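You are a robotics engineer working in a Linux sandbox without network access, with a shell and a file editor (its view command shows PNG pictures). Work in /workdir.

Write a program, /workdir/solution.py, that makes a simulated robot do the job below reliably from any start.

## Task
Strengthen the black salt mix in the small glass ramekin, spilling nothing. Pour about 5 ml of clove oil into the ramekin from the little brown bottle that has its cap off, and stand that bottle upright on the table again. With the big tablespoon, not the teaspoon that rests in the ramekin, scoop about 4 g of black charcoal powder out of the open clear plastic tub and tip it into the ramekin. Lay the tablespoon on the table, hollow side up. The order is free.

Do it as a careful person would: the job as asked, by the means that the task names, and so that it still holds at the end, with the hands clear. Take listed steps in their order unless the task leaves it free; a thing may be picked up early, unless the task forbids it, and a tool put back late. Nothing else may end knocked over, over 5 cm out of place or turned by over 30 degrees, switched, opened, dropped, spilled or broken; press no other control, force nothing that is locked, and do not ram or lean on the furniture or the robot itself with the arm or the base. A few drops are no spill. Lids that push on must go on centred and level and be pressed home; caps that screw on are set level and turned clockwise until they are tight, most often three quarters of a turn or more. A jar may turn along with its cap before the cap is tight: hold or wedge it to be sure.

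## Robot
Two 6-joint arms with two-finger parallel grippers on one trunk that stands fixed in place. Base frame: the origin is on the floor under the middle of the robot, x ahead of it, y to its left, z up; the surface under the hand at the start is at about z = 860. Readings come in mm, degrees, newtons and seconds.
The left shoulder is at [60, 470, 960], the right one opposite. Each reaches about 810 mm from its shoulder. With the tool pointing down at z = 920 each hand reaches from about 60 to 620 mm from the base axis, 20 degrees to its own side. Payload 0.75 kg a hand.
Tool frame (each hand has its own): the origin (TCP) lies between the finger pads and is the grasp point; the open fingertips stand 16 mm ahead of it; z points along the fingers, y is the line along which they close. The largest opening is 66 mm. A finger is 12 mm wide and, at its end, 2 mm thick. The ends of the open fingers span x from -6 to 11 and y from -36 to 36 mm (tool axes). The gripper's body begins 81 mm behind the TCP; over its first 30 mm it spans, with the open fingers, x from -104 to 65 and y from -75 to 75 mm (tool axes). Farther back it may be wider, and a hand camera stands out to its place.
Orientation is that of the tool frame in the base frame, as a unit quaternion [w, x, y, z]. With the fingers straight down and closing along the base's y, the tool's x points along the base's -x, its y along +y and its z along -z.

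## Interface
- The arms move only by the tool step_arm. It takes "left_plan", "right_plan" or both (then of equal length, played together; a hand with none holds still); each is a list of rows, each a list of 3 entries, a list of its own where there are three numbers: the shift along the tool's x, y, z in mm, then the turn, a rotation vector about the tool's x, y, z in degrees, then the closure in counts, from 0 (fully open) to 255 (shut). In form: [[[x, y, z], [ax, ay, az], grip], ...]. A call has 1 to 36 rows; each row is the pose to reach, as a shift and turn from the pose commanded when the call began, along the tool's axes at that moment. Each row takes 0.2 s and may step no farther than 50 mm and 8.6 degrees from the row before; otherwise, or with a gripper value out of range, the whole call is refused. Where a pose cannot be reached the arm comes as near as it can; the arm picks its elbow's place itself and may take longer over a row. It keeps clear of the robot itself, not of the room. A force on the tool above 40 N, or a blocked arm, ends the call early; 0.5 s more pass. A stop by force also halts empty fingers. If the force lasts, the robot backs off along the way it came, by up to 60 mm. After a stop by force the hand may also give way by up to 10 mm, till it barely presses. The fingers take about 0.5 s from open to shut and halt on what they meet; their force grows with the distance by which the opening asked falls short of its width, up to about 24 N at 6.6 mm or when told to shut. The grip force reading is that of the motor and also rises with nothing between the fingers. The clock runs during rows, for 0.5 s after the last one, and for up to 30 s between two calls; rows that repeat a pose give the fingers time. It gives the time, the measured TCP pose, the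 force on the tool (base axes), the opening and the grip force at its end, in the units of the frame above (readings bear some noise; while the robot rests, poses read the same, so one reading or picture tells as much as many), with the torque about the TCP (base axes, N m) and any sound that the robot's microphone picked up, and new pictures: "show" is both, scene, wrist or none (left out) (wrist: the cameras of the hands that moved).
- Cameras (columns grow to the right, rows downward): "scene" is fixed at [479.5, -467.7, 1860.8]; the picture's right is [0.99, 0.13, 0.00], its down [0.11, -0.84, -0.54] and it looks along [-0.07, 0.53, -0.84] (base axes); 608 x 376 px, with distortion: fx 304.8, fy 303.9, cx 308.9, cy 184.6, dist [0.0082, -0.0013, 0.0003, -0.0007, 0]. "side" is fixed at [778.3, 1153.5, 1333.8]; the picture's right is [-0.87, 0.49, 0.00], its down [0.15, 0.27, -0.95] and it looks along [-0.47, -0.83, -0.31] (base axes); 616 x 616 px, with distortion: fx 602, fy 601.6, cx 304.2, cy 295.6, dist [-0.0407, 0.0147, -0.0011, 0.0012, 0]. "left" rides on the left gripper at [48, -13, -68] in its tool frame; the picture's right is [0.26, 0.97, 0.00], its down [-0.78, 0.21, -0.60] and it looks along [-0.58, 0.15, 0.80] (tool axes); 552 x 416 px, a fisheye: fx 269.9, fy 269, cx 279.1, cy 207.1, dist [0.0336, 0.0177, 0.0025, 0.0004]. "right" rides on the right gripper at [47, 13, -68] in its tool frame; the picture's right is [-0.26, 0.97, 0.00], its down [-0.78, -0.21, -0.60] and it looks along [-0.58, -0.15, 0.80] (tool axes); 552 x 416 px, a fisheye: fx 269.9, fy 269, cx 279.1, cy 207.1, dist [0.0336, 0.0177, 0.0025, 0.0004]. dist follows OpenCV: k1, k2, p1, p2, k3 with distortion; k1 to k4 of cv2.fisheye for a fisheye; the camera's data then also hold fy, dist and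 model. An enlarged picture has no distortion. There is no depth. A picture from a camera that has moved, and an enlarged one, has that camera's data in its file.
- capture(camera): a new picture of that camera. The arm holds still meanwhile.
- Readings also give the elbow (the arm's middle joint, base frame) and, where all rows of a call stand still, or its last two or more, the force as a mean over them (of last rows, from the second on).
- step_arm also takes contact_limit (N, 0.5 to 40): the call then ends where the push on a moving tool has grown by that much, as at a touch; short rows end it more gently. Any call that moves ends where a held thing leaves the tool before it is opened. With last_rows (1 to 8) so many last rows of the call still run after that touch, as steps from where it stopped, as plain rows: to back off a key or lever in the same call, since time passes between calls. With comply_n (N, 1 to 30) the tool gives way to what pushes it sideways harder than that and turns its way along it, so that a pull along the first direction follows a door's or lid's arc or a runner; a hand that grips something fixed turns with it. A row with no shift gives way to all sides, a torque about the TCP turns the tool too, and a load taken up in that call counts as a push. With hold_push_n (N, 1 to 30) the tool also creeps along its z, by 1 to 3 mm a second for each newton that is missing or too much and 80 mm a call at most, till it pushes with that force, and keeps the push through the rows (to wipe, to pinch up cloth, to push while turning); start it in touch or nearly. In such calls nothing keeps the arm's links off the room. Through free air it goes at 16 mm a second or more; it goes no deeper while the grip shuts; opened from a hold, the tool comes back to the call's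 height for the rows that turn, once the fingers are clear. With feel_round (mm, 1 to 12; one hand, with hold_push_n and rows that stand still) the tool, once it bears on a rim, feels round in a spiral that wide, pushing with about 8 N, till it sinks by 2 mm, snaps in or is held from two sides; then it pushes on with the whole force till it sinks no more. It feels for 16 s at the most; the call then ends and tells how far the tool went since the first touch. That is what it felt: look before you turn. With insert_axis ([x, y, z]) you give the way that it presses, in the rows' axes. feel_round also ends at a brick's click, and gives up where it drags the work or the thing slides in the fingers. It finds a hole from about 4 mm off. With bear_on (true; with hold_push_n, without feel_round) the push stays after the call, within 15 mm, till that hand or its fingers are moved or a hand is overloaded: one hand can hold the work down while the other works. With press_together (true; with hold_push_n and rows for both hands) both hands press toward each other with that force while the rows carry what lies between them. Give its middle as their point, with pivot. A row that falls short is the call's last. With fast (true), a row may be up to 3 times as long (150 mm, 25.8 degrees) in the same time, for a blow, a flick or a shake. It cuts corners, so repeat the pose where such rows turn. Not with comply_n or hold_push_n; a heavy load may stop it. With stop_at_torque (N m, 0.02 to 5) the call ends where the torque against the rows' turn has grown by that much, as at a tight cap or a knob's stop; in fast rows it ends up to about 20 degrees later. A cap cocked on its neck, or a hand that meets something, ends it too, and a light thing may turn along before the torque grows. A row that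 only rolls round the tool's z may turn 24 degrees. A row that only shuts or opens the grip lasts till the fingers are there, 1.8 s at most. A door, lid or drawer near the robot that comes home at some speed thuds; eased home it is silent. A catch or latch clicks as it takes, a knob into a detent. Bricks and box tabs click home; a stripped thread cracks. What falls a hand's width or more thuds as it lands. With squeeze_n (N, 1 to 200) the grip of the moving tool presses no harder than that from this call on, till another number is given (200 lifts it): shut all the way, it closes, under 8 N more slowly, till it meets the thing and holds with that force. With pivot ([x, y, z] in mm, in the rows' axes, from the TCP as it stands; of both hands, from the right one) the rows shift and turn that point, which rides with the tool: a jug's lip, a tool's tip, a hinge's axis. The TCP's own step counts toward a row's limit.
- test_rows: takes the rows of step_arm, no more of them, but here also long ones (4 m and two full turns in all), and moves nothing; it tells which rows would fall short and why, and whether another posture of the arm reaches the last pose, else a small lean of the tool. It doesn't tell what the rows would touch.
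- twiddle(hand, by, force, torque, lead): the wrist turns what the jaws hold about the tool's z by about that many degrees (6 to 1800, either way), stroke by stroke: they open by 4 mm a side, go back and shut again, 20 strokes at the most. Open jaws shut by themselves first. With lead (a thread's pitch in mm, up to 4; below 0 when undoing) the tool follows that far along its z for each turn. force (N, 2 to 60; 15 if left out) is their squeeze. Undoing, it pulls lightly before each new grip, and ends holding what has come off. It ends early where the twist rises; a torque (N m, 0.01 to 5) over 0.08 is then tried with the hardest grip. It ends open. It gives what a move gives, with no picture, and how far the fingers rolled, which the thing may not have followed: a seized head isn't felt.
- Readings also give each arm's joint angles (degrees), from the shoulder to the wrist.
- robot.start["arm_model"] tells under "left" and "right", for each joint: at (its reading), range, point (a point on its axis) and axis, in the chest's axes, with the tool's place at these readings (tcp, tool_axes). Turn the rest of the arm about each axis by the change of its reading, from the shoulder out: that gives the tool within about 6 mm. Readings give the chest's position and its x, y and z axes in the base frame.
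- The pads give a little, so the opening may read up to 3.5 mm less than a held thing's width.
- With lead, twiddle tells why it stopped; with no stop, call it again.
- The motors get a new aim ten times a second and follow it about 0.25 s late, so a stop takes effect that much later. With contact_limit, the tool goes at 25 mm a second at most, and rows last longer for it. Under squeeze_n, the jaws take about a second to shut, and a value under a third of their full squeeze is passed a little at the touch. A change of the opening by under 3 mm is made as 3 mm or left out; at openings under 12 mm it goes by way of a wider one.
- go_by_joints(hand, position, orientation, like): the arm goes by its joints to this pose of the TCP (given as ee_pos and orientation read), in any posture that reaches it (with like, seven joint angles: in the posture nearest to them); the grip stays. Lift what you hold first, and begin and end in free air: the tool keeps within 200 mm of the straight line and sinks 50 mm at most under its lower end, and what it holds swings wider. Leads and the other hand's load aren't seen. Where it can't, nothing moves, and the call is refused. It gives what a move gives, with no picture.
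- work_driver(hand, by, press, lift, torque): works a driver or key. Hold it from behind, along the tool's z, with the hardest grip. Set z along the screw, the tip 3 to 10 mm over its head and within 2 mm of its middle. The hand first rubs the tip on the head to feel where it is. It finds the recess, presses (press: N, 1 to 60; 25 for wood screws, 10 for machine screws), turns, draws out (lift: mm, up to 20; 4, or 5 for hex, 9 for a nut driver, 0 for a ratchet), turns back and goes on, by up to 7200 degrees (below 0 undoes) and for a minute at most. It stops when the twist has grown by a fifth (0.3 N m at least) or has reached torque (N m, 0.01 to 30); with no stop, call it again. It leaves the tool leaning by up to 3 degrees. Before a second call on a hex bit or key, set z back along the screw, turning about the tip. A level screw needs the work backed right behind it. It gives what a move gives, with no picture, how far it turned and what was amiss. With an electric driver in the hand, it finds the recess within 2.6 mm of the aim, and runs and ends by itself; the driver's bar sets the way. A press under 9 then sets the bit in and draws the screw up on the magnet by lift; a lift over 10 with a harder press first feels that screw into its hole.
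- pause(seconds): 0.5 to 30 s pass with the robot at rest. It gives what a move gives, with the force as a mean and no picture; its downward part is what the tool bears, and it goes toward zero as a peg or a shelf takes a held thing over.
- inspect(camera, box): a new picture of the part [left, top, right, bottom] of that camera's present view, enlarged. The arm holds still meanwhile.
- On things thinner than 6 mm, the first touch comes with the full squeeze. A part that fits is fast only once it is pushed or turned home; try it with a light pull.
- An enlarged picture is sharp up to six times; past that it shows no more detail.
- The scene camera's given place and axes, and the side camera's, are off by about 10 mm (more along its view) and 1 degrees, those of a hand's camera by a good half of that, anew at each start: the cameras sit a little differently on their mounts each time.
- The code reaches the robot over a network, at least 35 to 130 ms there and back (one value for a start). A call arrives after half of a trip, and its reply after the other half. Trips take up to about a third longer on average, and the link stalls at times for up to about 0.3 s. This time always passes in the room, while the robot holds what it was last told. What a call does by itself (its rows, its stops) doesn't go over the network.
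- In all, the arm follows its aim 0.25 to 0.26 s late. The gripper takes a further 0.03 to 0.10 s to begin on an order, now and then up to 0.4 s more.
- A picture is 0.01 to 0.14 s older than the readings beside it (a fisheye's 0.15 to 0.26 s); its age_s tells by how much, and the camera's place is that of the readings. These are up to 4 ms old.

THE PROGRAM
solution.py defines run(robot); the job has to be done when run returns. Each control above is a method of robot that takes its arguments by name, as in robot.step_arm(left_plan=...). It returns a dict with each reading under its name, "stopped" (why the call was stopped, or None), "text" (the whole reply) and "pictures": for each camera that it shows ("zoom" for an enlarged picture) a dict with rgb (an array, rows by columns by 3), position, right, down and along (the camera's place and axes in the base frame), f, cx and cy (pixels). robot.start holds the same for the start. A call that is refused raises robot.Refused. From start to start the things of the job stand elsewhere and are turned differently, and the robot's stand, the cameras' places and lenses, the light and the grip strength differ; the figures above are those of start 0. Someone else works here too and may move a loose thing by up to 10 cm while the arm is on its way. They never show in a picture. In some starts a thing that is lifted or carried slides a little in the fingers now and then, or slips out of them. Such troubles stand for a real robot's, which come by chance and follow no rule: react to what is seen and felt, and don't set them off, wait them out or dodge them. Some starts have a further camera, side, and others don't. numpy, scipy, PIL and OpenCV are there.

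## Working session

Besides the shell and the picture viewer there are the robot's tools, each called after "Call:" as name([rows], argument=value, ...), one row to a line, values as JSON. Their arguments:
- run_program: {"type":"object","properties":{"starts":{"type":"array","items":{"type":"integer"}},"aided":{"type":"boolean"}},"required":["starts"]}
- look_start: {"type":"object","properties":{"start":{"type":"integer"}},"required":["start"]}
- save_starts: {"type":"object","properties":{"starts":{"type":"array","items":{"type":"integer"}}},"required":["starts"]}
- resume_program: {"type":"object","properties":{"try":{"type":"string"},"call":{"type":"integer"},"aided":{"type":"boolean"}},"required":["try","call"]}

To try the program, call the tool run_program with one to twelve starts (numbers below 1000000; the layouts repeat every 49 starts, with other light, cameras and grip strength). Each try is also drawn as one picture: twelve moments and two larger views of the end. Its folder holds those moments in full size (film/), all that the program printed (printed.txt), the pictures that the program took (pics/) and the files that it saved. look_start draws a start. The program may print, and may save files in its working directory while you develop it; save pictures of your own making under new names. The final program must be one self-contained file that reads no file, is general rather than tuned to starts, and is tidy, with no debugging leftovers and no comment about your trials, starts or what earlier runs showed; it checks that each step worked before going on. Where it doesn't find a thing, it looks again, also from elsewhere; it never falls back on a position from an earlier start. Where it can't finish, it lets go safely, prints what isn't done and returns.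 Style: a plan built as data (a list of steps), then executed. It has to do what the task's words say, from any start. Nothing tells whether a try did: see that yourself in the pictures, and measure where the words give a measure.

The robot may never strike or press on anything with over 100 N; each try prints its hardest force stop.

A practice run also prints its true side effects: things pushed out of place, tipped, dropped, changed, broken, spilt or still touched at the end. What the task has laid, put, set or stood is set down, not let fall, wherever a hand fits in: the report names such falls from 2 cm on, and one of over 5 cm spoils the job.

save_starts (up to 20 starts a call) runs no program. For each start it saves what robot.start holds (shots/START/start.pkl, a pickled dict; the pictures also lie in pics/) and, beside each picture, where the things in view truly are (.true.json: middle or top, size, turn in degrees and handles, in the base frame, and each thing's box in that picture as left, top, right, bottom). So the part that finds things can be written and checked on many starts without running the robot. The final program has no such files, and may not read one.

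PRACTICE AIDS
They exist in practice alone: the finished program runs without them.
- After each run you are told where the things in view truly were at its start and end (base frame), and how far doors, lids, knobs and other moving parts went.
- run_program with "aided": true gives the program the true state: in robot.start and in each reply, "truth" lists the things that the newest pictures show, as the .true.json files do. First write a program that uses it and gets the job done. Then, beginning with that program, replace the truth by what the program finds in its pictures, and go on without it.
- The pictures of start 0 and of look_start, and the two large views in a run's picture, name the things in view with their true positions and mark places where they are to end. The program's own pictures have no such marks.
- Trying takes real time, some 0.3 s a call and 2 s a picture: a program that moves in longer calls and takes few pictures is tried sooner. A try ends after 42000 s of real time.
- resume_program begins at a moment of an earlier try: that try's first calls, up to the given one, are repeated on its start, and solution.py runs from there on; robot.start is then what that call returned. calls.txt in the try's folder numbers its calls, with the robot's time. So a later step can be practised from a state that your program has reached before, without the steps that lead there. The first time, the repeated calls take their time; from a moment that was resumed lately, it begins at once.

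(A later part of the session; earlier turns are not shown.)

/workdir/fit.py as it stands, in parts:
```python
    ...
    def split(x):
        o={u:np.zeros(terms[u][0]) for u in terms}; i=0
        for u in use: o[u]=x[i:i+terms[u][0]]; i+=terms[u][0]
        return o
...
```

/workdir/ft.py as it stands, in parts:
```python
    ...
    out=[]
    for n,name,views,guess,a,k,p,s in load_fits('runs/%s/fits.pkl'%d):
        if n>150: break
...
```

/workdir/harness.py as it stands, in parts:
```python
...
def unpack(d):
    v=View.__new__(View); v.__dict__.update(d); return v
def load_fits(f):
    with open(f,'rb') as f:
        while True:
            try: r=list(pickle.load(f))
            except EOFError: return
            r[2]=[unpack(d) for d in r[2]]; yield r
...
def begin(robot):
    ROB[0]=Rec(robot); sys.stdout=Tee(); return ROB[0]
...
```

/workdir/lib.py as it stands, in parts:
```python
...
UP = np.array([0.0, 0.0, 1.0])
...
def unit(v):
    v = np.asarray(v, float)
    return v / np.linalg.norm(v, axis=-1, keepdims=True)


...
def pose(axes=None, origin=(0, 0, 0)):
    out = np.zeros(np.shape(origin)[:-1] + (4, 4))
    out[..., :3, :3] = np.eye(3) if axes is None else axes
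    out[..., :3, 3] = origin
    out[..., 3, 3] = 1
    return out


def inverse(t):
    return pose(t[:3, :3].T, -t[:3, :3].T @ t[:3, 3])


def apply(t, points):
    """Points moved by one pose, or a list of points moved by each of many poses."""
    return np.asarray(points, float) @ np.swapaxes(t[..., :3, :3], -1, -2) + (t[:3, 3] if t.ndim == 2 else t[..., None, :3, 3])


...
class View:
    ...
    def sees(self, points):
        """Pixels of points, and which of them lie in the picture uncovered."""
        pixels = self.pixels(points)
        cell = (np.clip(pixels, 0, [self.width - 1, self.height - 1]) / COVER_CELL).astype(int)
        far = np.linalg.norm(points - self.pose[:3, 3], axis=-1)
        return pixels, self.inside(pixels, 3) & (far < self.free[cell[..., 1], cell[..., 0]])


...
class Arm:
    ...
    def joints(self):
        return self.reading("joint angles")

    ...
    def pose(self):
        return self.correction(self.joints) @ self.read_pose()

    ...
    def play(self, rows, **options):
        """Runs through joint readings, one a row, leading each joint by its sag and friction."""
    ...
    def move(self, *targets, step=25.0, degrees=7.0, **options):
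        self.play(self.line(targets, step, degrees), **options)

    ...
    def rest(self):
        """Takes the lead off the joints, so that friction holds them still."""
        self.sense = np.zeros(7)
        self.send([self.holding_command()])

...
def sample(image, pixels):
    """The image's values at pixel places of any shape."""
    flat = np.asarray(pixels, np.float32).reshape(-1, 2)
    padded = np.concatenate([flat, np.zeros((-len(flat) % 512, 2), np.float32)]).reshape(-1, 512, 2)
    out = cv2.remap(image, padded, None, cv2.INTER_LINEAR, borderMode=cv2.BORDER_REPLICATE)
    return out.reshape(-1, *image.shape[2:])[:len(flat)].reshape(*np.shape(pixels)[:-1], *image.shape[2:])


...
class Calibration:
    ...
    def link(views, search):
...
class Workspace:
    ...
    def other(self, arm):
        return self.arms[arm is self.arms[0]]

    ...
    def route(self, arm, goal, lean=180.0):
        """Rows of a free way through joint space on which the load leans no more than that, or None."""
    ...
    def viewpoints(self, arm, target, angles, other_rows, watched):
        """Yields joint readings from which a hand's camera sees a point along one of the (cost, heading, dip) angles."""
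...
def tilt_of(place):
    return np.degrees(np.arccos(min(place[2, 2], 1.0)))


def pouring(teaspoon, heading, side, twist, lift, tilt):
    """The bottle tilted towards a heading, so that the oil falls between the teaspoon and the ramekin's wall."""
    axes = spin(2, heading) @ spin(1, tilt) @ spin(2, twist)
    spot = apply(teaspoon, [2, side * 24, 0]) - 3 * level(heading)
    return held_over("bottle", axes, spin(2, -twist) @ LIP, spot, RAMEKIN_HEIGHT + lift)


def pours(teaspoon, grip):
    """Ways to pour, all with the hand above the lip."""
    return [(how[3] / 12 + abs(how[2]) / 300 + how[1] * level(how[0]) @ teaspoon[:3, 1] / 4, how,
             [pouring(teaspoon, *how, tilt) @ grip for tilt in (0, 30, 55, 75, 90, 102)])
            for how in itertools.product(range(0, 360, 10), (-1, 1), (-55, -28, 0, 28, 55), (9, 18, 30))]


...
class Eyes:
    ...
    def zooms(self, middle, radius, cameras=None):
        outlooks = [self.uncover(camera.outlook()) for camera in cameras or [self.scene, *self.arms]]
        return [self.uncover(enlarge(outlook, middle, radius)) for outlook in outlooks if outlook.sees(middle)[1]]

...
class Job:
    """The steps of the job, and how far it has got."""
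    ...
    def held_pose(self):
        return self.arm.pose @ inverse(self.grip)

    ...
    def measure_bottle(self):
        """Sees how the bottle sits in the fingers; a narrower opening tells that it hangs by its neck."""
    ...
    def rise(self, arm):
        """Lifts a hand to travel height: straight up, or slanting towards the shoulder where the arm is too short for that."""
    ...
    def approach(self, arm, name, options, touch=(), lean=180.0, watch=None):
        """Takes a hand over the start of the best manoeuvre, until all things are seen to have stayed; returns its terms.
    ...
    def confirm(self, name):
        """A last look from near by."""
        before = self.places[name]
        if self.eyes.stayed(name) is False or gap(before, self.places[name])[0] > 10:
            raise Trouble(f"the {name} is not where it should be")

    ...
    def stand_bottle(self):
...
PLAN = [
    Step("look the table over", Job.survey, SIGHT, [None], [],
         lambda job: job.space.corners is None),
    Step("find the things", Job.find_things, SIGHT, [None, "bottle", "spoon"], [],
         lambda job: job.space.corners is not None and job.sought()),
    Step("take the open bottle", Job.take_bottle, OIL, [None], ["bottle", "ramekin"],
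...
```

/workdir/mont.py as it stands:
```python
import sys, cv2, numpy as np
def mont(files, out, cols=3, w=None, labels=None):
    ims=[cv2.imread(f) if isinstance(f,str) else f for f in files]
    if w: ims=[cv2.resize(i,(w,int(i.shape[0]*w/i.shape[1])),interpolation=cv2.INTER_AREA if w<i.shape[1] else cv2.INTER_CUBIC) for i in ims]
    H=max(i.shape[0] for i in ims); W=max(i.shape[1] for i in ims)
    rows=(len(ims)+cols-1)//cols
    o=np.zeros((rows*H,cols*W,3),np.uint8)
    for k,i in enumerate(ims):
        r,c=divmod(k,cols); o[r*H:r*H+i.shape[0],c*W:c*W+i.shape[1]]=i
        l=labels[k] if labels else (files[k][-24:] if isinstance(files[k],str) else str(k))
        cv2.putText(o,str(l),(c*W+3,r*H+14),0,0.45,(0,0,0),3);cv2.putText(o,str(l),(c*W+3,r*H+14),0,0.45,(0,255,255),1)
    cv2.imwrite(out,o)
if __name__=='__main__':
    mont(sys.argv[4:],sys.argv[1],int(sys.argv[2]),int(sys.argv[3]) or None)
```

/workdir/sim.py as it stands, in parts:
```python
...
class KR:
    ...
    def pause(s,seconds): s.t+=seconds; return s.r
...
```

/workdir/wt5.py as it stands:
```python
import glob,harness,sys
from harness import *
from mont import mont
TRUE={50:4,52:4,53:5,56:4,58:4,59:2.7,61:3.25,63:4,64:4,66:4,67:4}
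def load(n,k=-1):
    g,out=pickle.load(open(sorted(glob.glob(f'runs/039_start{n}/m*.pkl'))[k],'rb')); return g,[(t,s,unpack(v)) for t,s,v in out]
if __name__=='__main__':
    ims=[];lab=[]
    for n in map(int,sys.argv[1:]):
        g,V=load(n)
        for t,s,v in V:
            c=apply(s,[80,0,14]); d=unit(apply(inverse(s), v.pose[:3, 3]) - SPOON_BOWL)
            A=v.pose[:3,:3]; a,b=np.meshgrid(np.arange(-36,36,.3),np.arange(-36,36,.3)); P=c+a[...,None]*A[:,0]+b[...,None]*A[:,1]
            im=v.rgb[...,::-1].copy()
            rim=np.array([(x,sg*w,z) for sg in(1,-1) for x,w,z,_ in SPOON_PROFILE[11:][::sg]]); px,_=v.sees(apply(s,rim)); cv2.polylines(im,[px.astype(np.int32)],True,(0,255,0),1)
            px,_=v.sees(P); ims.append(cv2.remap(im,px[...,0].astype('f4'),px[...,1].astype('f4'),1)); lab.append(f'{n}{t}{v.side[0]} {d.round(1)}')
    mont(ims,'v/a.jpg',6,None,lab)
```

View /workdir/v/a.jpg

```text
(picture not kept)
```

```bash
cd /workdir; cat > wt6.py <<'E'
from wt5 import *
G=np.stack(np.meshgrid(np.arange(55.5,104),np.arange(-22.5,23),np.arange(1.5,34),indexing='ij'),-1).reshape(-1,3)
hw,top,dep=[np.interp(G[:,0],SPOON_PROFILE[:,0],SPOON_PROFILE[:,k]) for k in (1,2,3)]
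floor=top-(dep-1.5)*np.sqrt(np.clip(1-(G[:,1]/hw)**2,0,1))
G=G[(G[:,2]>floor)&(np.abs(G[:,1])<hw+3)&(G[:,0]<102)]
def carve(s,v):
    eye=apply(inverse(s),v.pose[:3,3]); d=unit(eye-SPOON_BOWL)
    px,seen=v.sees(apply(s,G)); grey=v.rgb.max(-1).astype('f4')
    heel=np.dstack(np.meshgrid(np.arange(55,45,-1),np.arange(-8,9),13.5))
    limit=max(.46*np.percentile(grey,90),np.median(sample(grey,v.sees(apply(s,heel))[0]))-80)
    if limit<80 or d[2]<0.1: return np.zeros(len(G),bool)
    t=(13.5-G[:,2])/(eye[2]-G[:,2]); X=G+t[:,None]*(eye-G)
    opn=(t<0)|(np.abs(X[:,1])<np.interp(X[:,0],*SPOON_PROFILE[:,:2].T,right=0)-1)
    p=np.clip(np.round(px).astype(int),0,[v.width-1,v.height-1])
    return seen&opn&(grey[p[:,1],p[:,0]]>limit)
from scipy import ndimage
I=(G-G.min(0)).astype(int)
def vol(C):
    A=np.zeros(I.max(0)+1,bool); A[tuple(I.T)]=~np.any(C,0)
    A=ndimage.binary_opening(A,np.ones((3,3,3))); L,n=ndimage.label(A)
    return np.bincount(L.ravel())[1:].max()/1000 if n else 0
if __name__=='__main__':
  for n in TRUE:
    for k in range(len(glob.glob(f'runs/039_start{n}/m*.pkl'))):
        g,V=load(n,k); C={t+v.side[0]:carve(s,v) for t,s,v in V}
        sets=[list(C),['stds','stdl'],['stdl','r+l','r-l'],['stds','stdl','r+s','r+l'],['stds','stdl','r+s','r+l','r-s','r-l'],['stds','stdl','Rl']]
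        last=k==len(glob.glob(f'runs/039_start{n}/m*.pkl'))-1
        print(n,TRUE[n] if last else '-','area %.2f'%g,' '.join('%.2f'%vol([C[x] for x in S if x in C]) for S in sets))
  for f,t in (('70/w02',6),('77/w01',5),('54/w04',2.8),('76/w02',6),('83/w02',5)):
    s,vs,g=pickle.load(open(f'runs/029_start{f}.pkl','rb')); print(f,t,'area %.2f'%g,'%.2f'%vol([carve(s,unpack(v)) for v in vs]))
E
OMP_NUM_THREADS=1 python3 wt6.py
```

```text
50 - area 3.20 8.37 17.93 22.24 12.73 11.46 9.93
50 4 area 3.70 10.53 20.22 25.20 14.84 13.58 11.97
52 - area 3.32 8.11 14.15 11.06 9.79 8.66 9.50
52 4 area 4.00 9.75 16.15 13.48 11.45 10.22 11.12
53 - area 3.80 11.12 15.94 13.82 12.28 11.68 12.21
53 - area 2.90 8.43 14.19 10.70 9.81 9.10 9.70
53 5 area 4.16 11.06 18.27 17.09 14.49 12.85 13.78
56 - area 3.80 9.98 12.93 22.30 11.55 9.98 12.93
56 - area 2.79 7.43 10.06 14.01 9.01 8.14 8.39
56 - area 3.30 8.78 12.39 13.66 10.78 9.35 10.09
56 4 area 4.53 11.74 17.31 19.08 13.93 12.13 13.64
58 - area 3.69 10.16 15.00 16.54 11.95 11.07 11.41
58 - area 2.83 7.53 10.96 10.68 8.98 8.17 8.55
58 4 area 4.11 11.02 16.75 15.62 13.06 12.08 12.46
59 - area 5.07 10.17 17.72 15.73 12.98 11.87 12.45
59 2.7 area 3.99 5.48 12.83 8.64 7.03 6.10 8.21
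61 - area 4.98 11.53 19.11 17.04 14.98 12.62 15.79
61 3.25 area 3.73 8.31 14.11 11.57 10.25 8.68 10.57
63 - area 4.27 10.07 15.58 15.00 12.12 10.73 11.76
63 4 area 4.49 7.82 13.27 12.71 10.27 8.74 8.73
64 - area 3.71 9.37 15.37 13.46 11.62 10.39 13.63
64 - area 6.98 18.20 27.34 23.24 21.32 19.29 25.85
64 4 area 3.42 0.41 13.78 9.86 9.55 1.21 6.32
66 - area 3.70 10.87 15.48 13.51 12.16 11.11 13.28
66 4 area 4.98 11.97 19.81 17.21 14.54 12.56 16.37
67 - area 2.73 7.39 14.49 21.51 10.01 9.10 8.63
67 4 area 4.64 8.61 25.46 29.67 14.49 11.62 12.10
70/w02 6 area 4.48 21.61
77/w01 5 area 4.01 15.30
54/w04 2.8 area 3.55 19.21
76/w02 6 area 4.35 15.17
83/w02 5 area 3.52 13.99
```

```bash
cd /workdir
cat > woil.py <<'E'
import sys; sys.path.insert(0,'/workdir')
import harness, lib, pickle
from lib import *
class Stop(BaseException): pass
def run(robot):
    def dump(job):
        if not job.poured: return Job.stand_bottle(job)
        arm=job.arm; F=job.homes['bottle']
        t=apply(job.places['ramekin'],20*UP)
        for k,v in enumerate(job.eyes.zooms(t,60)): cv2.imwrite('after%d.jpg'%k,v.rgb[...,::-1])
        how=job.approach(arm,None,lambda:[(how[3]/30,how,[pouring(F,*how,t)@job.grip for t in (0,40,70,95,116)]) for how in itertools.product(range(0,360,10),(0,),(-55,-28,0,28,55),(20,50,80))],lean=40)
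        arm.move(*[pouring(F,*how,t)@job.grip for t in (0,40,70,95,114)],step=15,degrees=3); arm.rest(); job.robot.pause(seconds=8)
        print('   tilt',tilt_of(job.held_pose()))
        raise Stop
    for i,s in enumerate(PLAN):
        if s.action is Job.stand_bottle: PLAN[i]=s._replace(action=dump)
    try: lib.run(harness.begin(robot))
    except Stop: pass
E
cp woil.py solution.py
```

```text
(no output)
```

Call:
run_program(starts=[70,76,77,83,54])

```text
start 70: the program ran to its end; ended at 193 s after 135 calls; force stops 0; side effects: oil clove tipped; spilled 5 ml or g; oil clove is still touched; something was spilt; picture: runs/040_start70/film.png
truly, at the start (base frame, mm): clove oil bottle middle [596.0, 439.0, 890.0], turned 27.0 degrees; glass ramekin middle [450.0, 208.0, 879.0], turned -90.0 degrees; oak table top [662.0, -236.0, 860.0], turned -89.0 degrees; tablespoon middle [406.0, -83.0, 869.0], turned 20.0 degrees; charcoal tub middle [330.0, 55.0, 902.0], turned -90.0 degrees; teaspoon middle [462.0, 244.0, 897.0], turned -106.0 degrees
truly, at the end (base frame, mm): clove oil bottle middle [596.0, 465.0, 936.0], turned 5.0 degrees; glass ramekin middle [450.0, 208.0, 879.0], turned -90.0 degrees; oak table top [662.0, -236.0, 860.0], turned -89.0 degrees; tablespoon middle [406.0, -83.0, 869.0], turned 20.0 degrees; charcoal tub middle [330.0, 55.0, 902.0], turned -90.0 degrees; olive oil bottle middle [755.0, 584.0, 998.0], turned 30.0 degrees; cedar oil cap middle [825.0, 568.0, 914.0], turned -40.0 degrees; cedar oil bottle middle [825.0, 568.0, 890.0], turned -40.0 degrees; clove oil cap middle [850.0, 450.0, 869.0], turned -90.0 degrees; olive oil cap middle [755.0, 584.0, 1129.0], turned 30.0 degrees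; sage oil bottle middle [855.0, 558.0, 890.0], turned -80.0 degrees; teaspoon middle [463.0, 245.0, 897.0], turned -106.0 degrees; pepper grinder middle [915.0, 212.0, 910.0], turned -102.0 degrees
truly, parts that move: cauldron handle turns from 0 (shut) to 207 (open) degrees: -0 at the start, -0 to -0 on the way, -0 at the end; grinder head turns from 0 (shut) to 360 (open) degrees: 0 at the start, 0 to 0 on the way, 0 at the end

start 76: the program ran to its end; ended at 198 s after 136 calls; force stops 0; side effects: oil clove tipped; spilled 5 ml or g; oil clove is still touched; something was spilt; picture: runs/040_start76/film.png
truly, at the start (base frame, mm): clove oil bottle middle [555.0, 310.0, 890.0], turned -156.0 degrees; glass ramekin middle [550.0, 54.0, 879.0], turned -90.0 degrees; oak table top [762.0, -286.0, 860.0], turned -89.0 degrees; tablespoon middle [512.0, -375.0, 869.0], turned 86.0 degrees; charcoal tub middle [575.0, -200.0, 902.0], turned 71.0 degrees; teaspoon middle [562.0, 90.0, 897.0], turned -106.0 degrees
truly, at the end (base frame, mm): clove oil bottle middle [561.0, 333.0, 939.0], turned 173.0 degrees; glass ramekin middle [550.0, 54.0, 879.0], turned -90.0 degrees; oak table top [762.0, -286.0, 860.0], turned -89.0 degrees; tablespoon middle [512.0, -375.0, 869.0], turned 86.0 degrees; charcoal tub middle [575.0, -200.0, 902.0], turned 71.0 degrees; teaspoon middle [563.0, 90.0, 897.0], turned -105.0 degrees; olive oil bottle middle [856.0, 533.0, 998.0], turned 30.0 degrees; clove oil cap middle [950.0, 400.0, 869.0], turned -90.0 degrees; olive oil cap middle [856.0, 533.0, 1129.0], turned 30.0 degrees; cedar oil cap middle [925.0, 518.0, 914.0], turned -40.0 degrees; cedar oil bottle middle [925.0, 518.0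, 890.0], turned -40.0 degrees; sage oil cap middle [955.0, 508.0, 914.0], turned -80.0 degrees; sage oil bottle middle [955.0, 508.0, 890.0], turned -80.0 degrees
truly, parts that move: cauldron handle turns from 0 (shut) to 207 (open) degrees: -0 at the start, -0 to -0 on the way, -0 at the end

start 77: the program ran to its end; ended at 198 s after 136 calls; force stops 0; side effects: oil clove tipped; spilled 5 ml or g; oil clove is still touched; something was spilt; picture: runs/040_start77/film.png
truly, at the start (base frame, mm): clove oil bottle middle [589.0, 349.0, 890.0], turned 106.0 degrees; glass ramekin middle [550.0, 217.0, 879.0], turned -90.0 degrees; oak table top [762.0, -186.0, 860.0], turned -89.0 degrees; tablespoon middle [465.0, -198.0, 869.0], turned 175.0 degrees; charcoal tub middle [496.0, 13.0, 902.0], turned 164.0 degrees
truly, at the end (base frame, mm): clove oil bottle middle [589.0, 319.0, 966.0], turned 130.0 degrees; glass ramekin middle [550.0, 217.0, 879.0], turned -90.0 degrees; oak table top [762.0, -186.0, 860.0], turned -89.0 degrees; tablespoon middle [465.0, -198.0, 869.0], turned 175.0 degrees; charcoal tub middle [496.0, 13.0, 902.0], turned 164.0 degrees; teaspoon middle [563.0, 253.0, 897.0], turned -106.0 degrees; olive oil bottle middle [856.0, 633.0, 998.0], turned 30.0 degrees; clove oil cap middle [950.0, 500.0, 869.0], turned -90.0 degrees; grinder head middle [1015.0, 221.0, 976.0], turned to 0.0 degrees (shut 0.0, open 360.0); pepper grinder middle [1015.0, 221.0, 910.0], turned -102.0 degrees
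truly, parts that move: cauldron handle turns from 0 (shut) to 207 (open) degrees: -0 at the start, -0 to -0 on the way, -0 at the end; grinder head turns from 0 (shut) to 360 (open) degrees: 0 at the start, 0 to 0 on the way, 0 at the end

start 83: the program ran to its end; ended at 196 s after 137 calls; force stops 0; side effects: oil clove tipped; spilled 6 ml or g; oil clove is still touched; something was spilt; picture: runs/040_start83/film.png
truly, at the start (base frame, mm): clove oil bottle middle [613.0, 177.0, 890.0], turned 59.0 degrees; glass ramekin middle [527.0, 0.0, 879.0], turned -90.0 degrees; oak table top [712.0, -286.0, 860.0], turned -89.0 degrees; tablespoon middle [495.0, -364.0, 869.0], turned 31.0 degrees; charcoal tub middle [660.0, -189.0, 902.0], turned 121.0 degrees; teaspoon middle [539.0, 36.0, 897.0], turned -106.0 degrees
truly, at the end (base frame, mm): clove oil bottle middle [594.0, 154.0, 966.0], turned 158.0 degrees; glass ramekin middle [527.0, 0.0, 879.0], turned -90.0 degrees; oak table top [712.0, -286.0, 860.0], turned -89.0 degrees; tablespoon middle [495.0, -364.0, 869.0], turned 31.0 degrees; charcoal tub middle [660.0, -189.0, 902.0], turned 121.0 degrees; teaspoon middle [540.0, 37.0, 897.0], turned -106.0 degrees; salt drum lid middle [796.0, -186.0, 996.0], turned -102.0 degrees; salt drum middle [796.0, -186.0, 928.0], turned -102.0 degrees; clove oil cap middle [900.0, 400.0, 869.0], turned -90.0 degrees; grinder head middle [992.0, 4.0, 976.0], turned to 0.0 degrees (shut 0.0, open 360.0); pepper grinder middle [992.0, 4.0, 910.0], turned -102.0 degrees; olive oil bottle middle [805.0, 534.0, 998.0], turned 30.0 degrees
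truly, parts that move: cauldron handle turns from 0 (shut) to 207 (open) degrees: -0 at the start, -0 to -0 on the way, -0 at the end; grinder head turns from 0 (shut) to 360 (open) degrees: 0 at the start, 0 to 0 on the way, 0 at the end

start 54: the program ran to its end; ended at 193 s after 126 calls; force stops 0; side effects: oil clove tipped; spilled 4 ml or g; oil clove is still touched; something was spilt; picture: runs/040_start54/film.png
truly, at the start (base frame, mm): clove oil bottle middle [451.0, 366.0, 890.0], turned 22.0 degrees; glass ramekin middle [450.0, 226.0, 879.0], turned -90.0 degrees; oak table top [662.0, -236.0, 860.0], turned -89.0 degrees; tablespoon middle [538.0, -172.0, 869.0], turned 99.0 degrees; charcoal tub middle [330.0, 127.0, 902.0], turned -108.0 degrees; teaspoon middle [462.0, 262.0, 897.0], turned -106.0 degrees; olive oil cap middle [755.0, 584.0, 1129.0], turned 30.0 degrees
truly, at the end (base frame, mm): clove oil bottle middle [467.0, 383.0, 937.0], turned -49.0 degrees; glass ramekin middle [450.0, 226.0, 879.0], turned -90.0 degrees; oak table top [662.0, -236.0, 860.0], turned -89.0 degrees; tablespoon middle [538.0, -172.0, 869.0], turned 99.0 degrees; charcoal tub middle [330.0, 127.0, 902.0], turned -108.0 degrees; teaspoon middle [463.0, 262.0, 897.0], turned -106.0 degrees; olive oil bottle middle [755.0, 584.0, 998.0], turned 30.0 degrees; clove oil cap middle [850.0, 450.0, 869.0], turned -90.0 degrees; olive oil cap middle [755.0, 584.0, 1129.0], turned 30.0 degrees; cedar oil cap middle [825.0, 568.0, 914.0], turned -40.0 degrees; cedar oil bottle middle [825.0, 568.0, 890.0], turned -40.0 degrees; sage oil cap middle [855.0, 558.0, 914.0], turned -80.0 degrees; sage oil bottle middle [855.0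, 558.0, 890.0], turned -80.0 degrees
truly, parts that move: cauldron handle turns from 0 (shut) to 207 (open) degrees: -0 at the start, -0 to -0 on the way, -0 at the end; grinder head turns from 0 (shut) to 360 (open) degrees: 0 at the start, 0 to 0 on the way, 0 at the end
```

```bash
cd /workdir; for n in 70 76 77 83 54; do echo $n $(grep -A1 "STEP pour" runs/040_start$n/out.txt | tail -1) $(grep "tilt" runs/040_start$n/out.txt); done; python3 - <<'E'
import glob,os
from mont import mont
fs=[]
for n in (83,76,54):
    fs+=sorted(glob.glob(f'runs/040_start{n}/after*.jpg'))[:2]
    L=[l for l in open(f'runs/040_start{n}/out.txt')]
    i=[k for k,l in enumerate(L) if l.startswith('STEP pour')][-1]
    r=[l.split()[1] for l in L[i:] if ' ramekin ' in l][1]
    fs+=[f'runs/040_start{n}/f%03d_ramekin.jpg'%int(r)]
import cv2
ims=[cv2.imread(f) for f in fs]; ims=[cv2.resize(i,(i.shape[1]*330//i.shape[0],330)) for i in ims]
import numpy as np
rows=[np.hstack(ims[i:i+3]) for i in (0,3,6)]; W=max(r.shape[1] for r in rows)
cv2.imwrite('v/a.jpg',np.vstack([np.pad(r,((0,0),(0,W-r.shape[1]),(0,0))) for r in rows]))
E
```

```text
70 = manoeuvre (270, 1, 0, 9) call 91 tilt 113.68715598527342
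76 = manoeuvre (240, 1, 28, 18) call 91 tilt 113.81869764057942
77 = manoeuvre (260, 1, 0, 9) call 91 tilt 113.9953172000422
83 = manoeuvre (240, 1, 55, 18) call 90 tilt 114.46321371019522
54 = manoeuvre (270, 1, 0, 9) call 91 tilt 114.01380907195474
```

View /workdir/v/a.jpg

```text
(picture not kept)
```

```bash
cd /workdir; cat > t5.py <<'E'
import sys,harness
from harness import *
from mont import mont
ims=[];lab=[]
for d in sys.argv[1:]:
    d='runs/'+d.replace('_','_start'); L=open(d+'/out.txt').read().split('\n'); step={}; cur=''
    for l in L:
        if l.startswith('STEP'): cur=l[5:14]
        if l.startswith('   fit'): step[int(l.split()[1])]=cur
    F=[(n,p,[v for v in vs if v.side=='scene']) for n,name,vs,g,a,k,p,s in load_fits(d+'/fits.pkl') if name=='ramekin' and s>0.4]
    F=[f for f in F if f[2]]; pick=[]
    for key,which in (('pour',-1),('stand',-1),('scoop',-1),('tip',-1),('lay',-1)):
        c=[f for f in F if step[f[0]].startswith(key)]; pick.append(c[which] if c else F[0])
    for n,p,(v,) in pick:
        c=apply(p,[0,0,15])+[-5,-22,0]; A=v.pose[:3,:3]; a,b=np.meshgrid(np.arange(-36,36,.24),np.arange(-32,32,.24)); px,_=v.sees(c+a[...,None]*A[:,0]+b[...,None]*A[:,1])
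        ims.append(cv2.remap(v.rgb[...,::-1],px[...,0].astype('f4'),px[...,1].astype('f4'),2)); lab.append(d[-3:]+' '+step[n])
mont(ims,'v/a.jpg',5,None,lab)
E
OMP_NUM_THREADS=1 python3 t5.py 029_70 029_77 029_51 029_54
```

```text
(no output)
```

View /workdir/v/a.jpg

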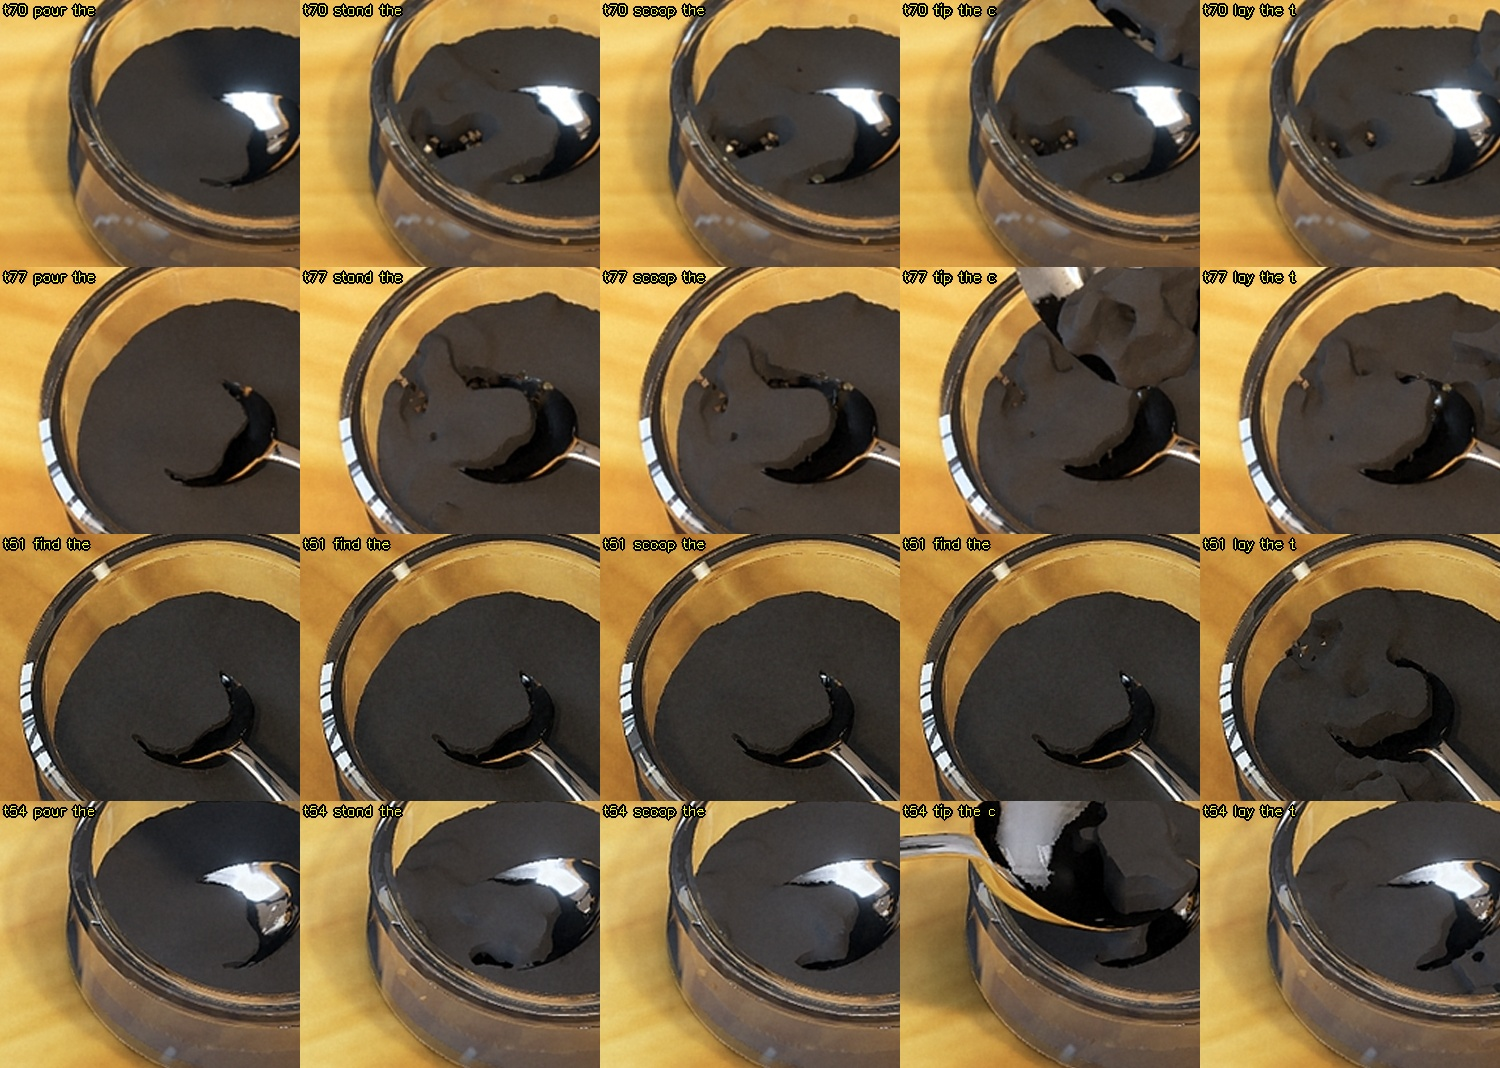

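```bash
cd /workdir
cat > woil2.py <<'E'
import sys; sys.path.insert(0,'/workdir')
import harness, lib, pickle
from lib import *
class Stop(BaseException): pass
def run(robot):
    def pour(job):
        arm=job.arm; o=job.space.other(arm)
        how=job.approach(arm,"ramekin",lambda:pours(job.places["teaspoon"],job.grip),lean=40,watch=45)
        t=apply(job.places['ramekin'],25*UP); K=[0]
        def tilt(*tilts,pace):
            arm.move(*[pouring(job.places["teaspoon"],*how,d)@job.grip for d in tilts],step=15,degrees=pace)
        def snap():
            for v in job.eyes.zooms(t,58,[job.eyes.scene,o]): cv2.imwrite('p%02d%s.jpg'%(K[0],v.arm.side[0]),v.rgb[...,::-1])
            print('   snap',K[0],arm.link.reply['time'],round(tilt_of(job.held_pose()),1)); K[0]+=1
        job.measure_bottle(); tilt(0,20,40,60,pace=4); arm.rest(); job.measure_bottle(); job.confirm('ramekin'); tilt(68,76,pace=2.5); arm.rest()
        for d in (80,83,85,87,89,91,93.7): tilt(d,pace=.7); snap()
        for s in (1,2,4,8): job.robot.pause(seconds=s); snap()
        tilt(80,68,40,20,0,pace=3); job.rise(arm); job.poured=True
    def dump(job):
        if not job.poured: return Job.stand_bottle(job)
        arm=job.arm; F=job.homes['bottle']; o=job.space.other(arm)
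        how=job.approach(arm,None,lambda:[(how[3]/30,how,[pouring(F,*how,t)@job.grip for t in (0,40,70,95,116)]) for how in itertools.product(range(0,360,10),(0,),(-55,-28,0,28,55),(20,50,80))],lean=40)
        arm.move(*[pouring(F,*how,t)@job.grip for t in (0,40,70,95,114)],step=15,degrees=3); arm.rest(); job.robot.pause(seconds=8)
        t=apply(job.places['ramekin'],15*UP)
        for h in (30,74,120):
            for goal in itertools.islice(job.space.viewpoints(o,t,[(k/3+abs(e)/60,h+e,d) for e in (0,-15,15) for k,d in enumerate((15,22,30,40))],arm.joints[None],arm.joints),4):
                way=job.space.route(o,goal)
                if way:
                    o.play(way); o.rest()
                    for v in job.eyes.zooms(t,70,[o]): cv2.imwrite('low%d.jpg'%h,v.rgb[...,::-1])
                    break
        raise Stop
    for i,s in enumerate(PLAN):
        if s.action is Job.stand_bottle: PLAN[i]=s._replace(action=dump)
        if s.action is Job.pour: PLAN[i]=s._replace(action=pour)
    try: lib.run(harness.begin(robot))
    except Stop: pass
E
cp woil2.py solution.py
```

```text
(no output)
```

Call:
run_program(starts=[70,83])

```text
start 70: the program ran to its end; ended at 222 s after 167 calls; force stops 0; side effects: oil clove tipped; spilled 4 ml or g; oil clove is still touched; something was spilt; picture: runs/041_start70/film.png
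truly, at the start (base frame, mm): clove oil bottle middle [596.0, 439.0, 890.0], turned 27.0 degrees; glass ramekin middle [450.0, 208.0, 879.0], turned -90.0 degrees; oak table top [662.0, -236.0, 860.0], turned -89.0 degrees; tablespoon middle [406.0, -83.0, 869.0], turned 20.0 degrees; charcoal tub middle [330.0, 55.0, 902.0], turned -90.0 degrees; teaspoon middle [462.0, 244.0, 897.0], turned -106.0 degrees
truly, at the end (base frame, mm): clove oil bottle middle [597.0, 467.0, 933.0], turned 9.0 degrees; glass ramekin middle [450.0, 208.0, 879.0], turned -90.0 degrees; oak table top [662.0, -236.0, 860.0], turned -89.0 degrees; tablespoon middle [406.0, -83.0, 869.0], turned 20.0 degrees; charcoal tub middle [330.0, 55.0, 902.0], turned -90.0 degrees; olive oil bottle middle [755.0, 584.0, 998.0], turned 30.0 degrees; salt drum lid middle [746.0, -136.0, 996.0], turned -102.0 degrees; salt drum middle [746.0, -136.0, 928.0], turned -102.0 degrees; cedar oil cap middle [825.0, 568.0, 914.0], turned -40.0 degrees; cedar oil bottle middle [825.0, 568.0, 890.0], turned -40.0 degrees; clove oil cap middle [850.0, 450.0, 869.0], turned -90.0 degrees; teaspoon middle [463.0, 244.0, 897.0], turned -106.0 degrees; sage oil cap middle [855.0, 558.0, 914.0], turned -80.0 degrees; olive oil cap middle [755.0, 584.0, 1129.0], turned 30.0 degrees; sage oil bottle middle [855.0, 558.0, 890.0], turned -80.0 degrees; cauldron handle middle [705.0, -338.0, 993.0], turned to -0.0 degrees (shut 0.0, open 207.0)
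truly, parts that move: cauldron handle turns from 0 (shut) to 207 (open) degrees: -0 at the start, -0 to -0 on the way, -0 at the end; grinder head turns from 0 (shut) to 360 (open) degrees: 0 at the start, 0 to 0 on the way, 0 at the end

start 83: the program ran to its end; ended at 229 s after 167 calls; force stops 0; side effects: oil clove tipped; spilled 5 ml or g; oil clove is still touched; something was spilt; picture: runs/041_start83/film.png
truly, at the start (base frame, mm): clove oil bottle middle [613.0, 177.0, 890.0], turned 59.0 degrees; glass ramekin middle [527.0, 0.0, 879.0], turned -90.0 degrees; oak table top [712.0, -286.0, 860.0], turned -89.0 degrees; tablespoon middle [495.0, -364.0, 869.0], turned 31.0 degrees; charcoal tub middle [660.0, -189.0, 902.0], turned 121.0 degrees; teaspoon middle [539.0, 36.0, 897.0], turned -106.0 degrees
truly, at the end (base frame, mm): clove oil bottle middle [594.0, 151.0, 967.0], turned 157.0 degrees; glass ramekin middle [527.0, 0.0, 879.0], turned -90.0 degrees; oak table top [712.0, -286.0, 860.0], turned -89.0 degrees; tablespoon middle [495.0, -364.0, 869.0], turned 31.0 degrees; charcoal tub middle [660.0, -189.0, 902.0], turned 121.0 degrees; teaspoon middle [539.0, 36.0, 897.0], turned -106.0 degrees; cauldron handle middle [755.0, -388.0, 993.0], turned to -0.0 degrees (shut 0.0, open 207.0); salt drum lid middle [796.0, -186.0, 996.0], turned -102.0 degrees; cauldron lid middle [796.0, -425.0, 1040.0], turned -78.0 degrees; iron cauldron middle [796.0, -425.0, 943.0], turned -132.0 degrees; salt drum middle [796.0, -186.0, 928.0], turned -102.0 degrees; clove oil cap middle [900.0, 400.0, 869.0], turned -90.0 degrees; grinder cap middle [953.0, -110.0, 865.0], turned -90.0 degrees; grinder head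 middle [992.0, 4.0, 976.0], turned to 0.0 degrees (shut 0.0, open 360.0); pepper grinder middle [992.0, 4.0, 910.0], turned -102.0 degrees; olive oil bottle middle [805.0, 534.0, 998.0], turned 30.0 degrees
truly, parts that move: cauldron handle turns from 0 (shut) to 207 (open) degrees: -0 at the start, -0 to -0 on the way, -0 at the end; grinder head turns from 0 (shut) to 360 (open) degrees: 0 at the start, 0 to 0 on the way, 0 at the end
```

```bash
cd /workdir; grep snap runs/041_start83/out.txt | tr -d '\n'; ls runs/041_start83 | grep -E "^low|^p05"; P=runs/041_start83; python3 mont.py v/a.jpg 5 340 $P/p01r.jpg $P/p02r.jpg $P/p03r.jpg $P/p05r.jpg $P/p10r.jpg $P/low*.jpg runs/041_start70/low30.jpg runs/041_start70/low74.jpg
```

```text
   snap 0 146.2 80.0   snap 1 148.1 82.9   snap 2 149.7 85.3   snap 3 151.1 86.8   snap 4 152.7 89.0   snap 5 154.2 91.0   snap 6 155.8 93.8   snap 7 155.8 93.8   snap 8 155.8 93.8   snap 9 155.8 93.8   snap 10 155.8 93.8low120.jpg
low30.jpg
low74.jpg
p05r.jpg
p05s.jpg
```

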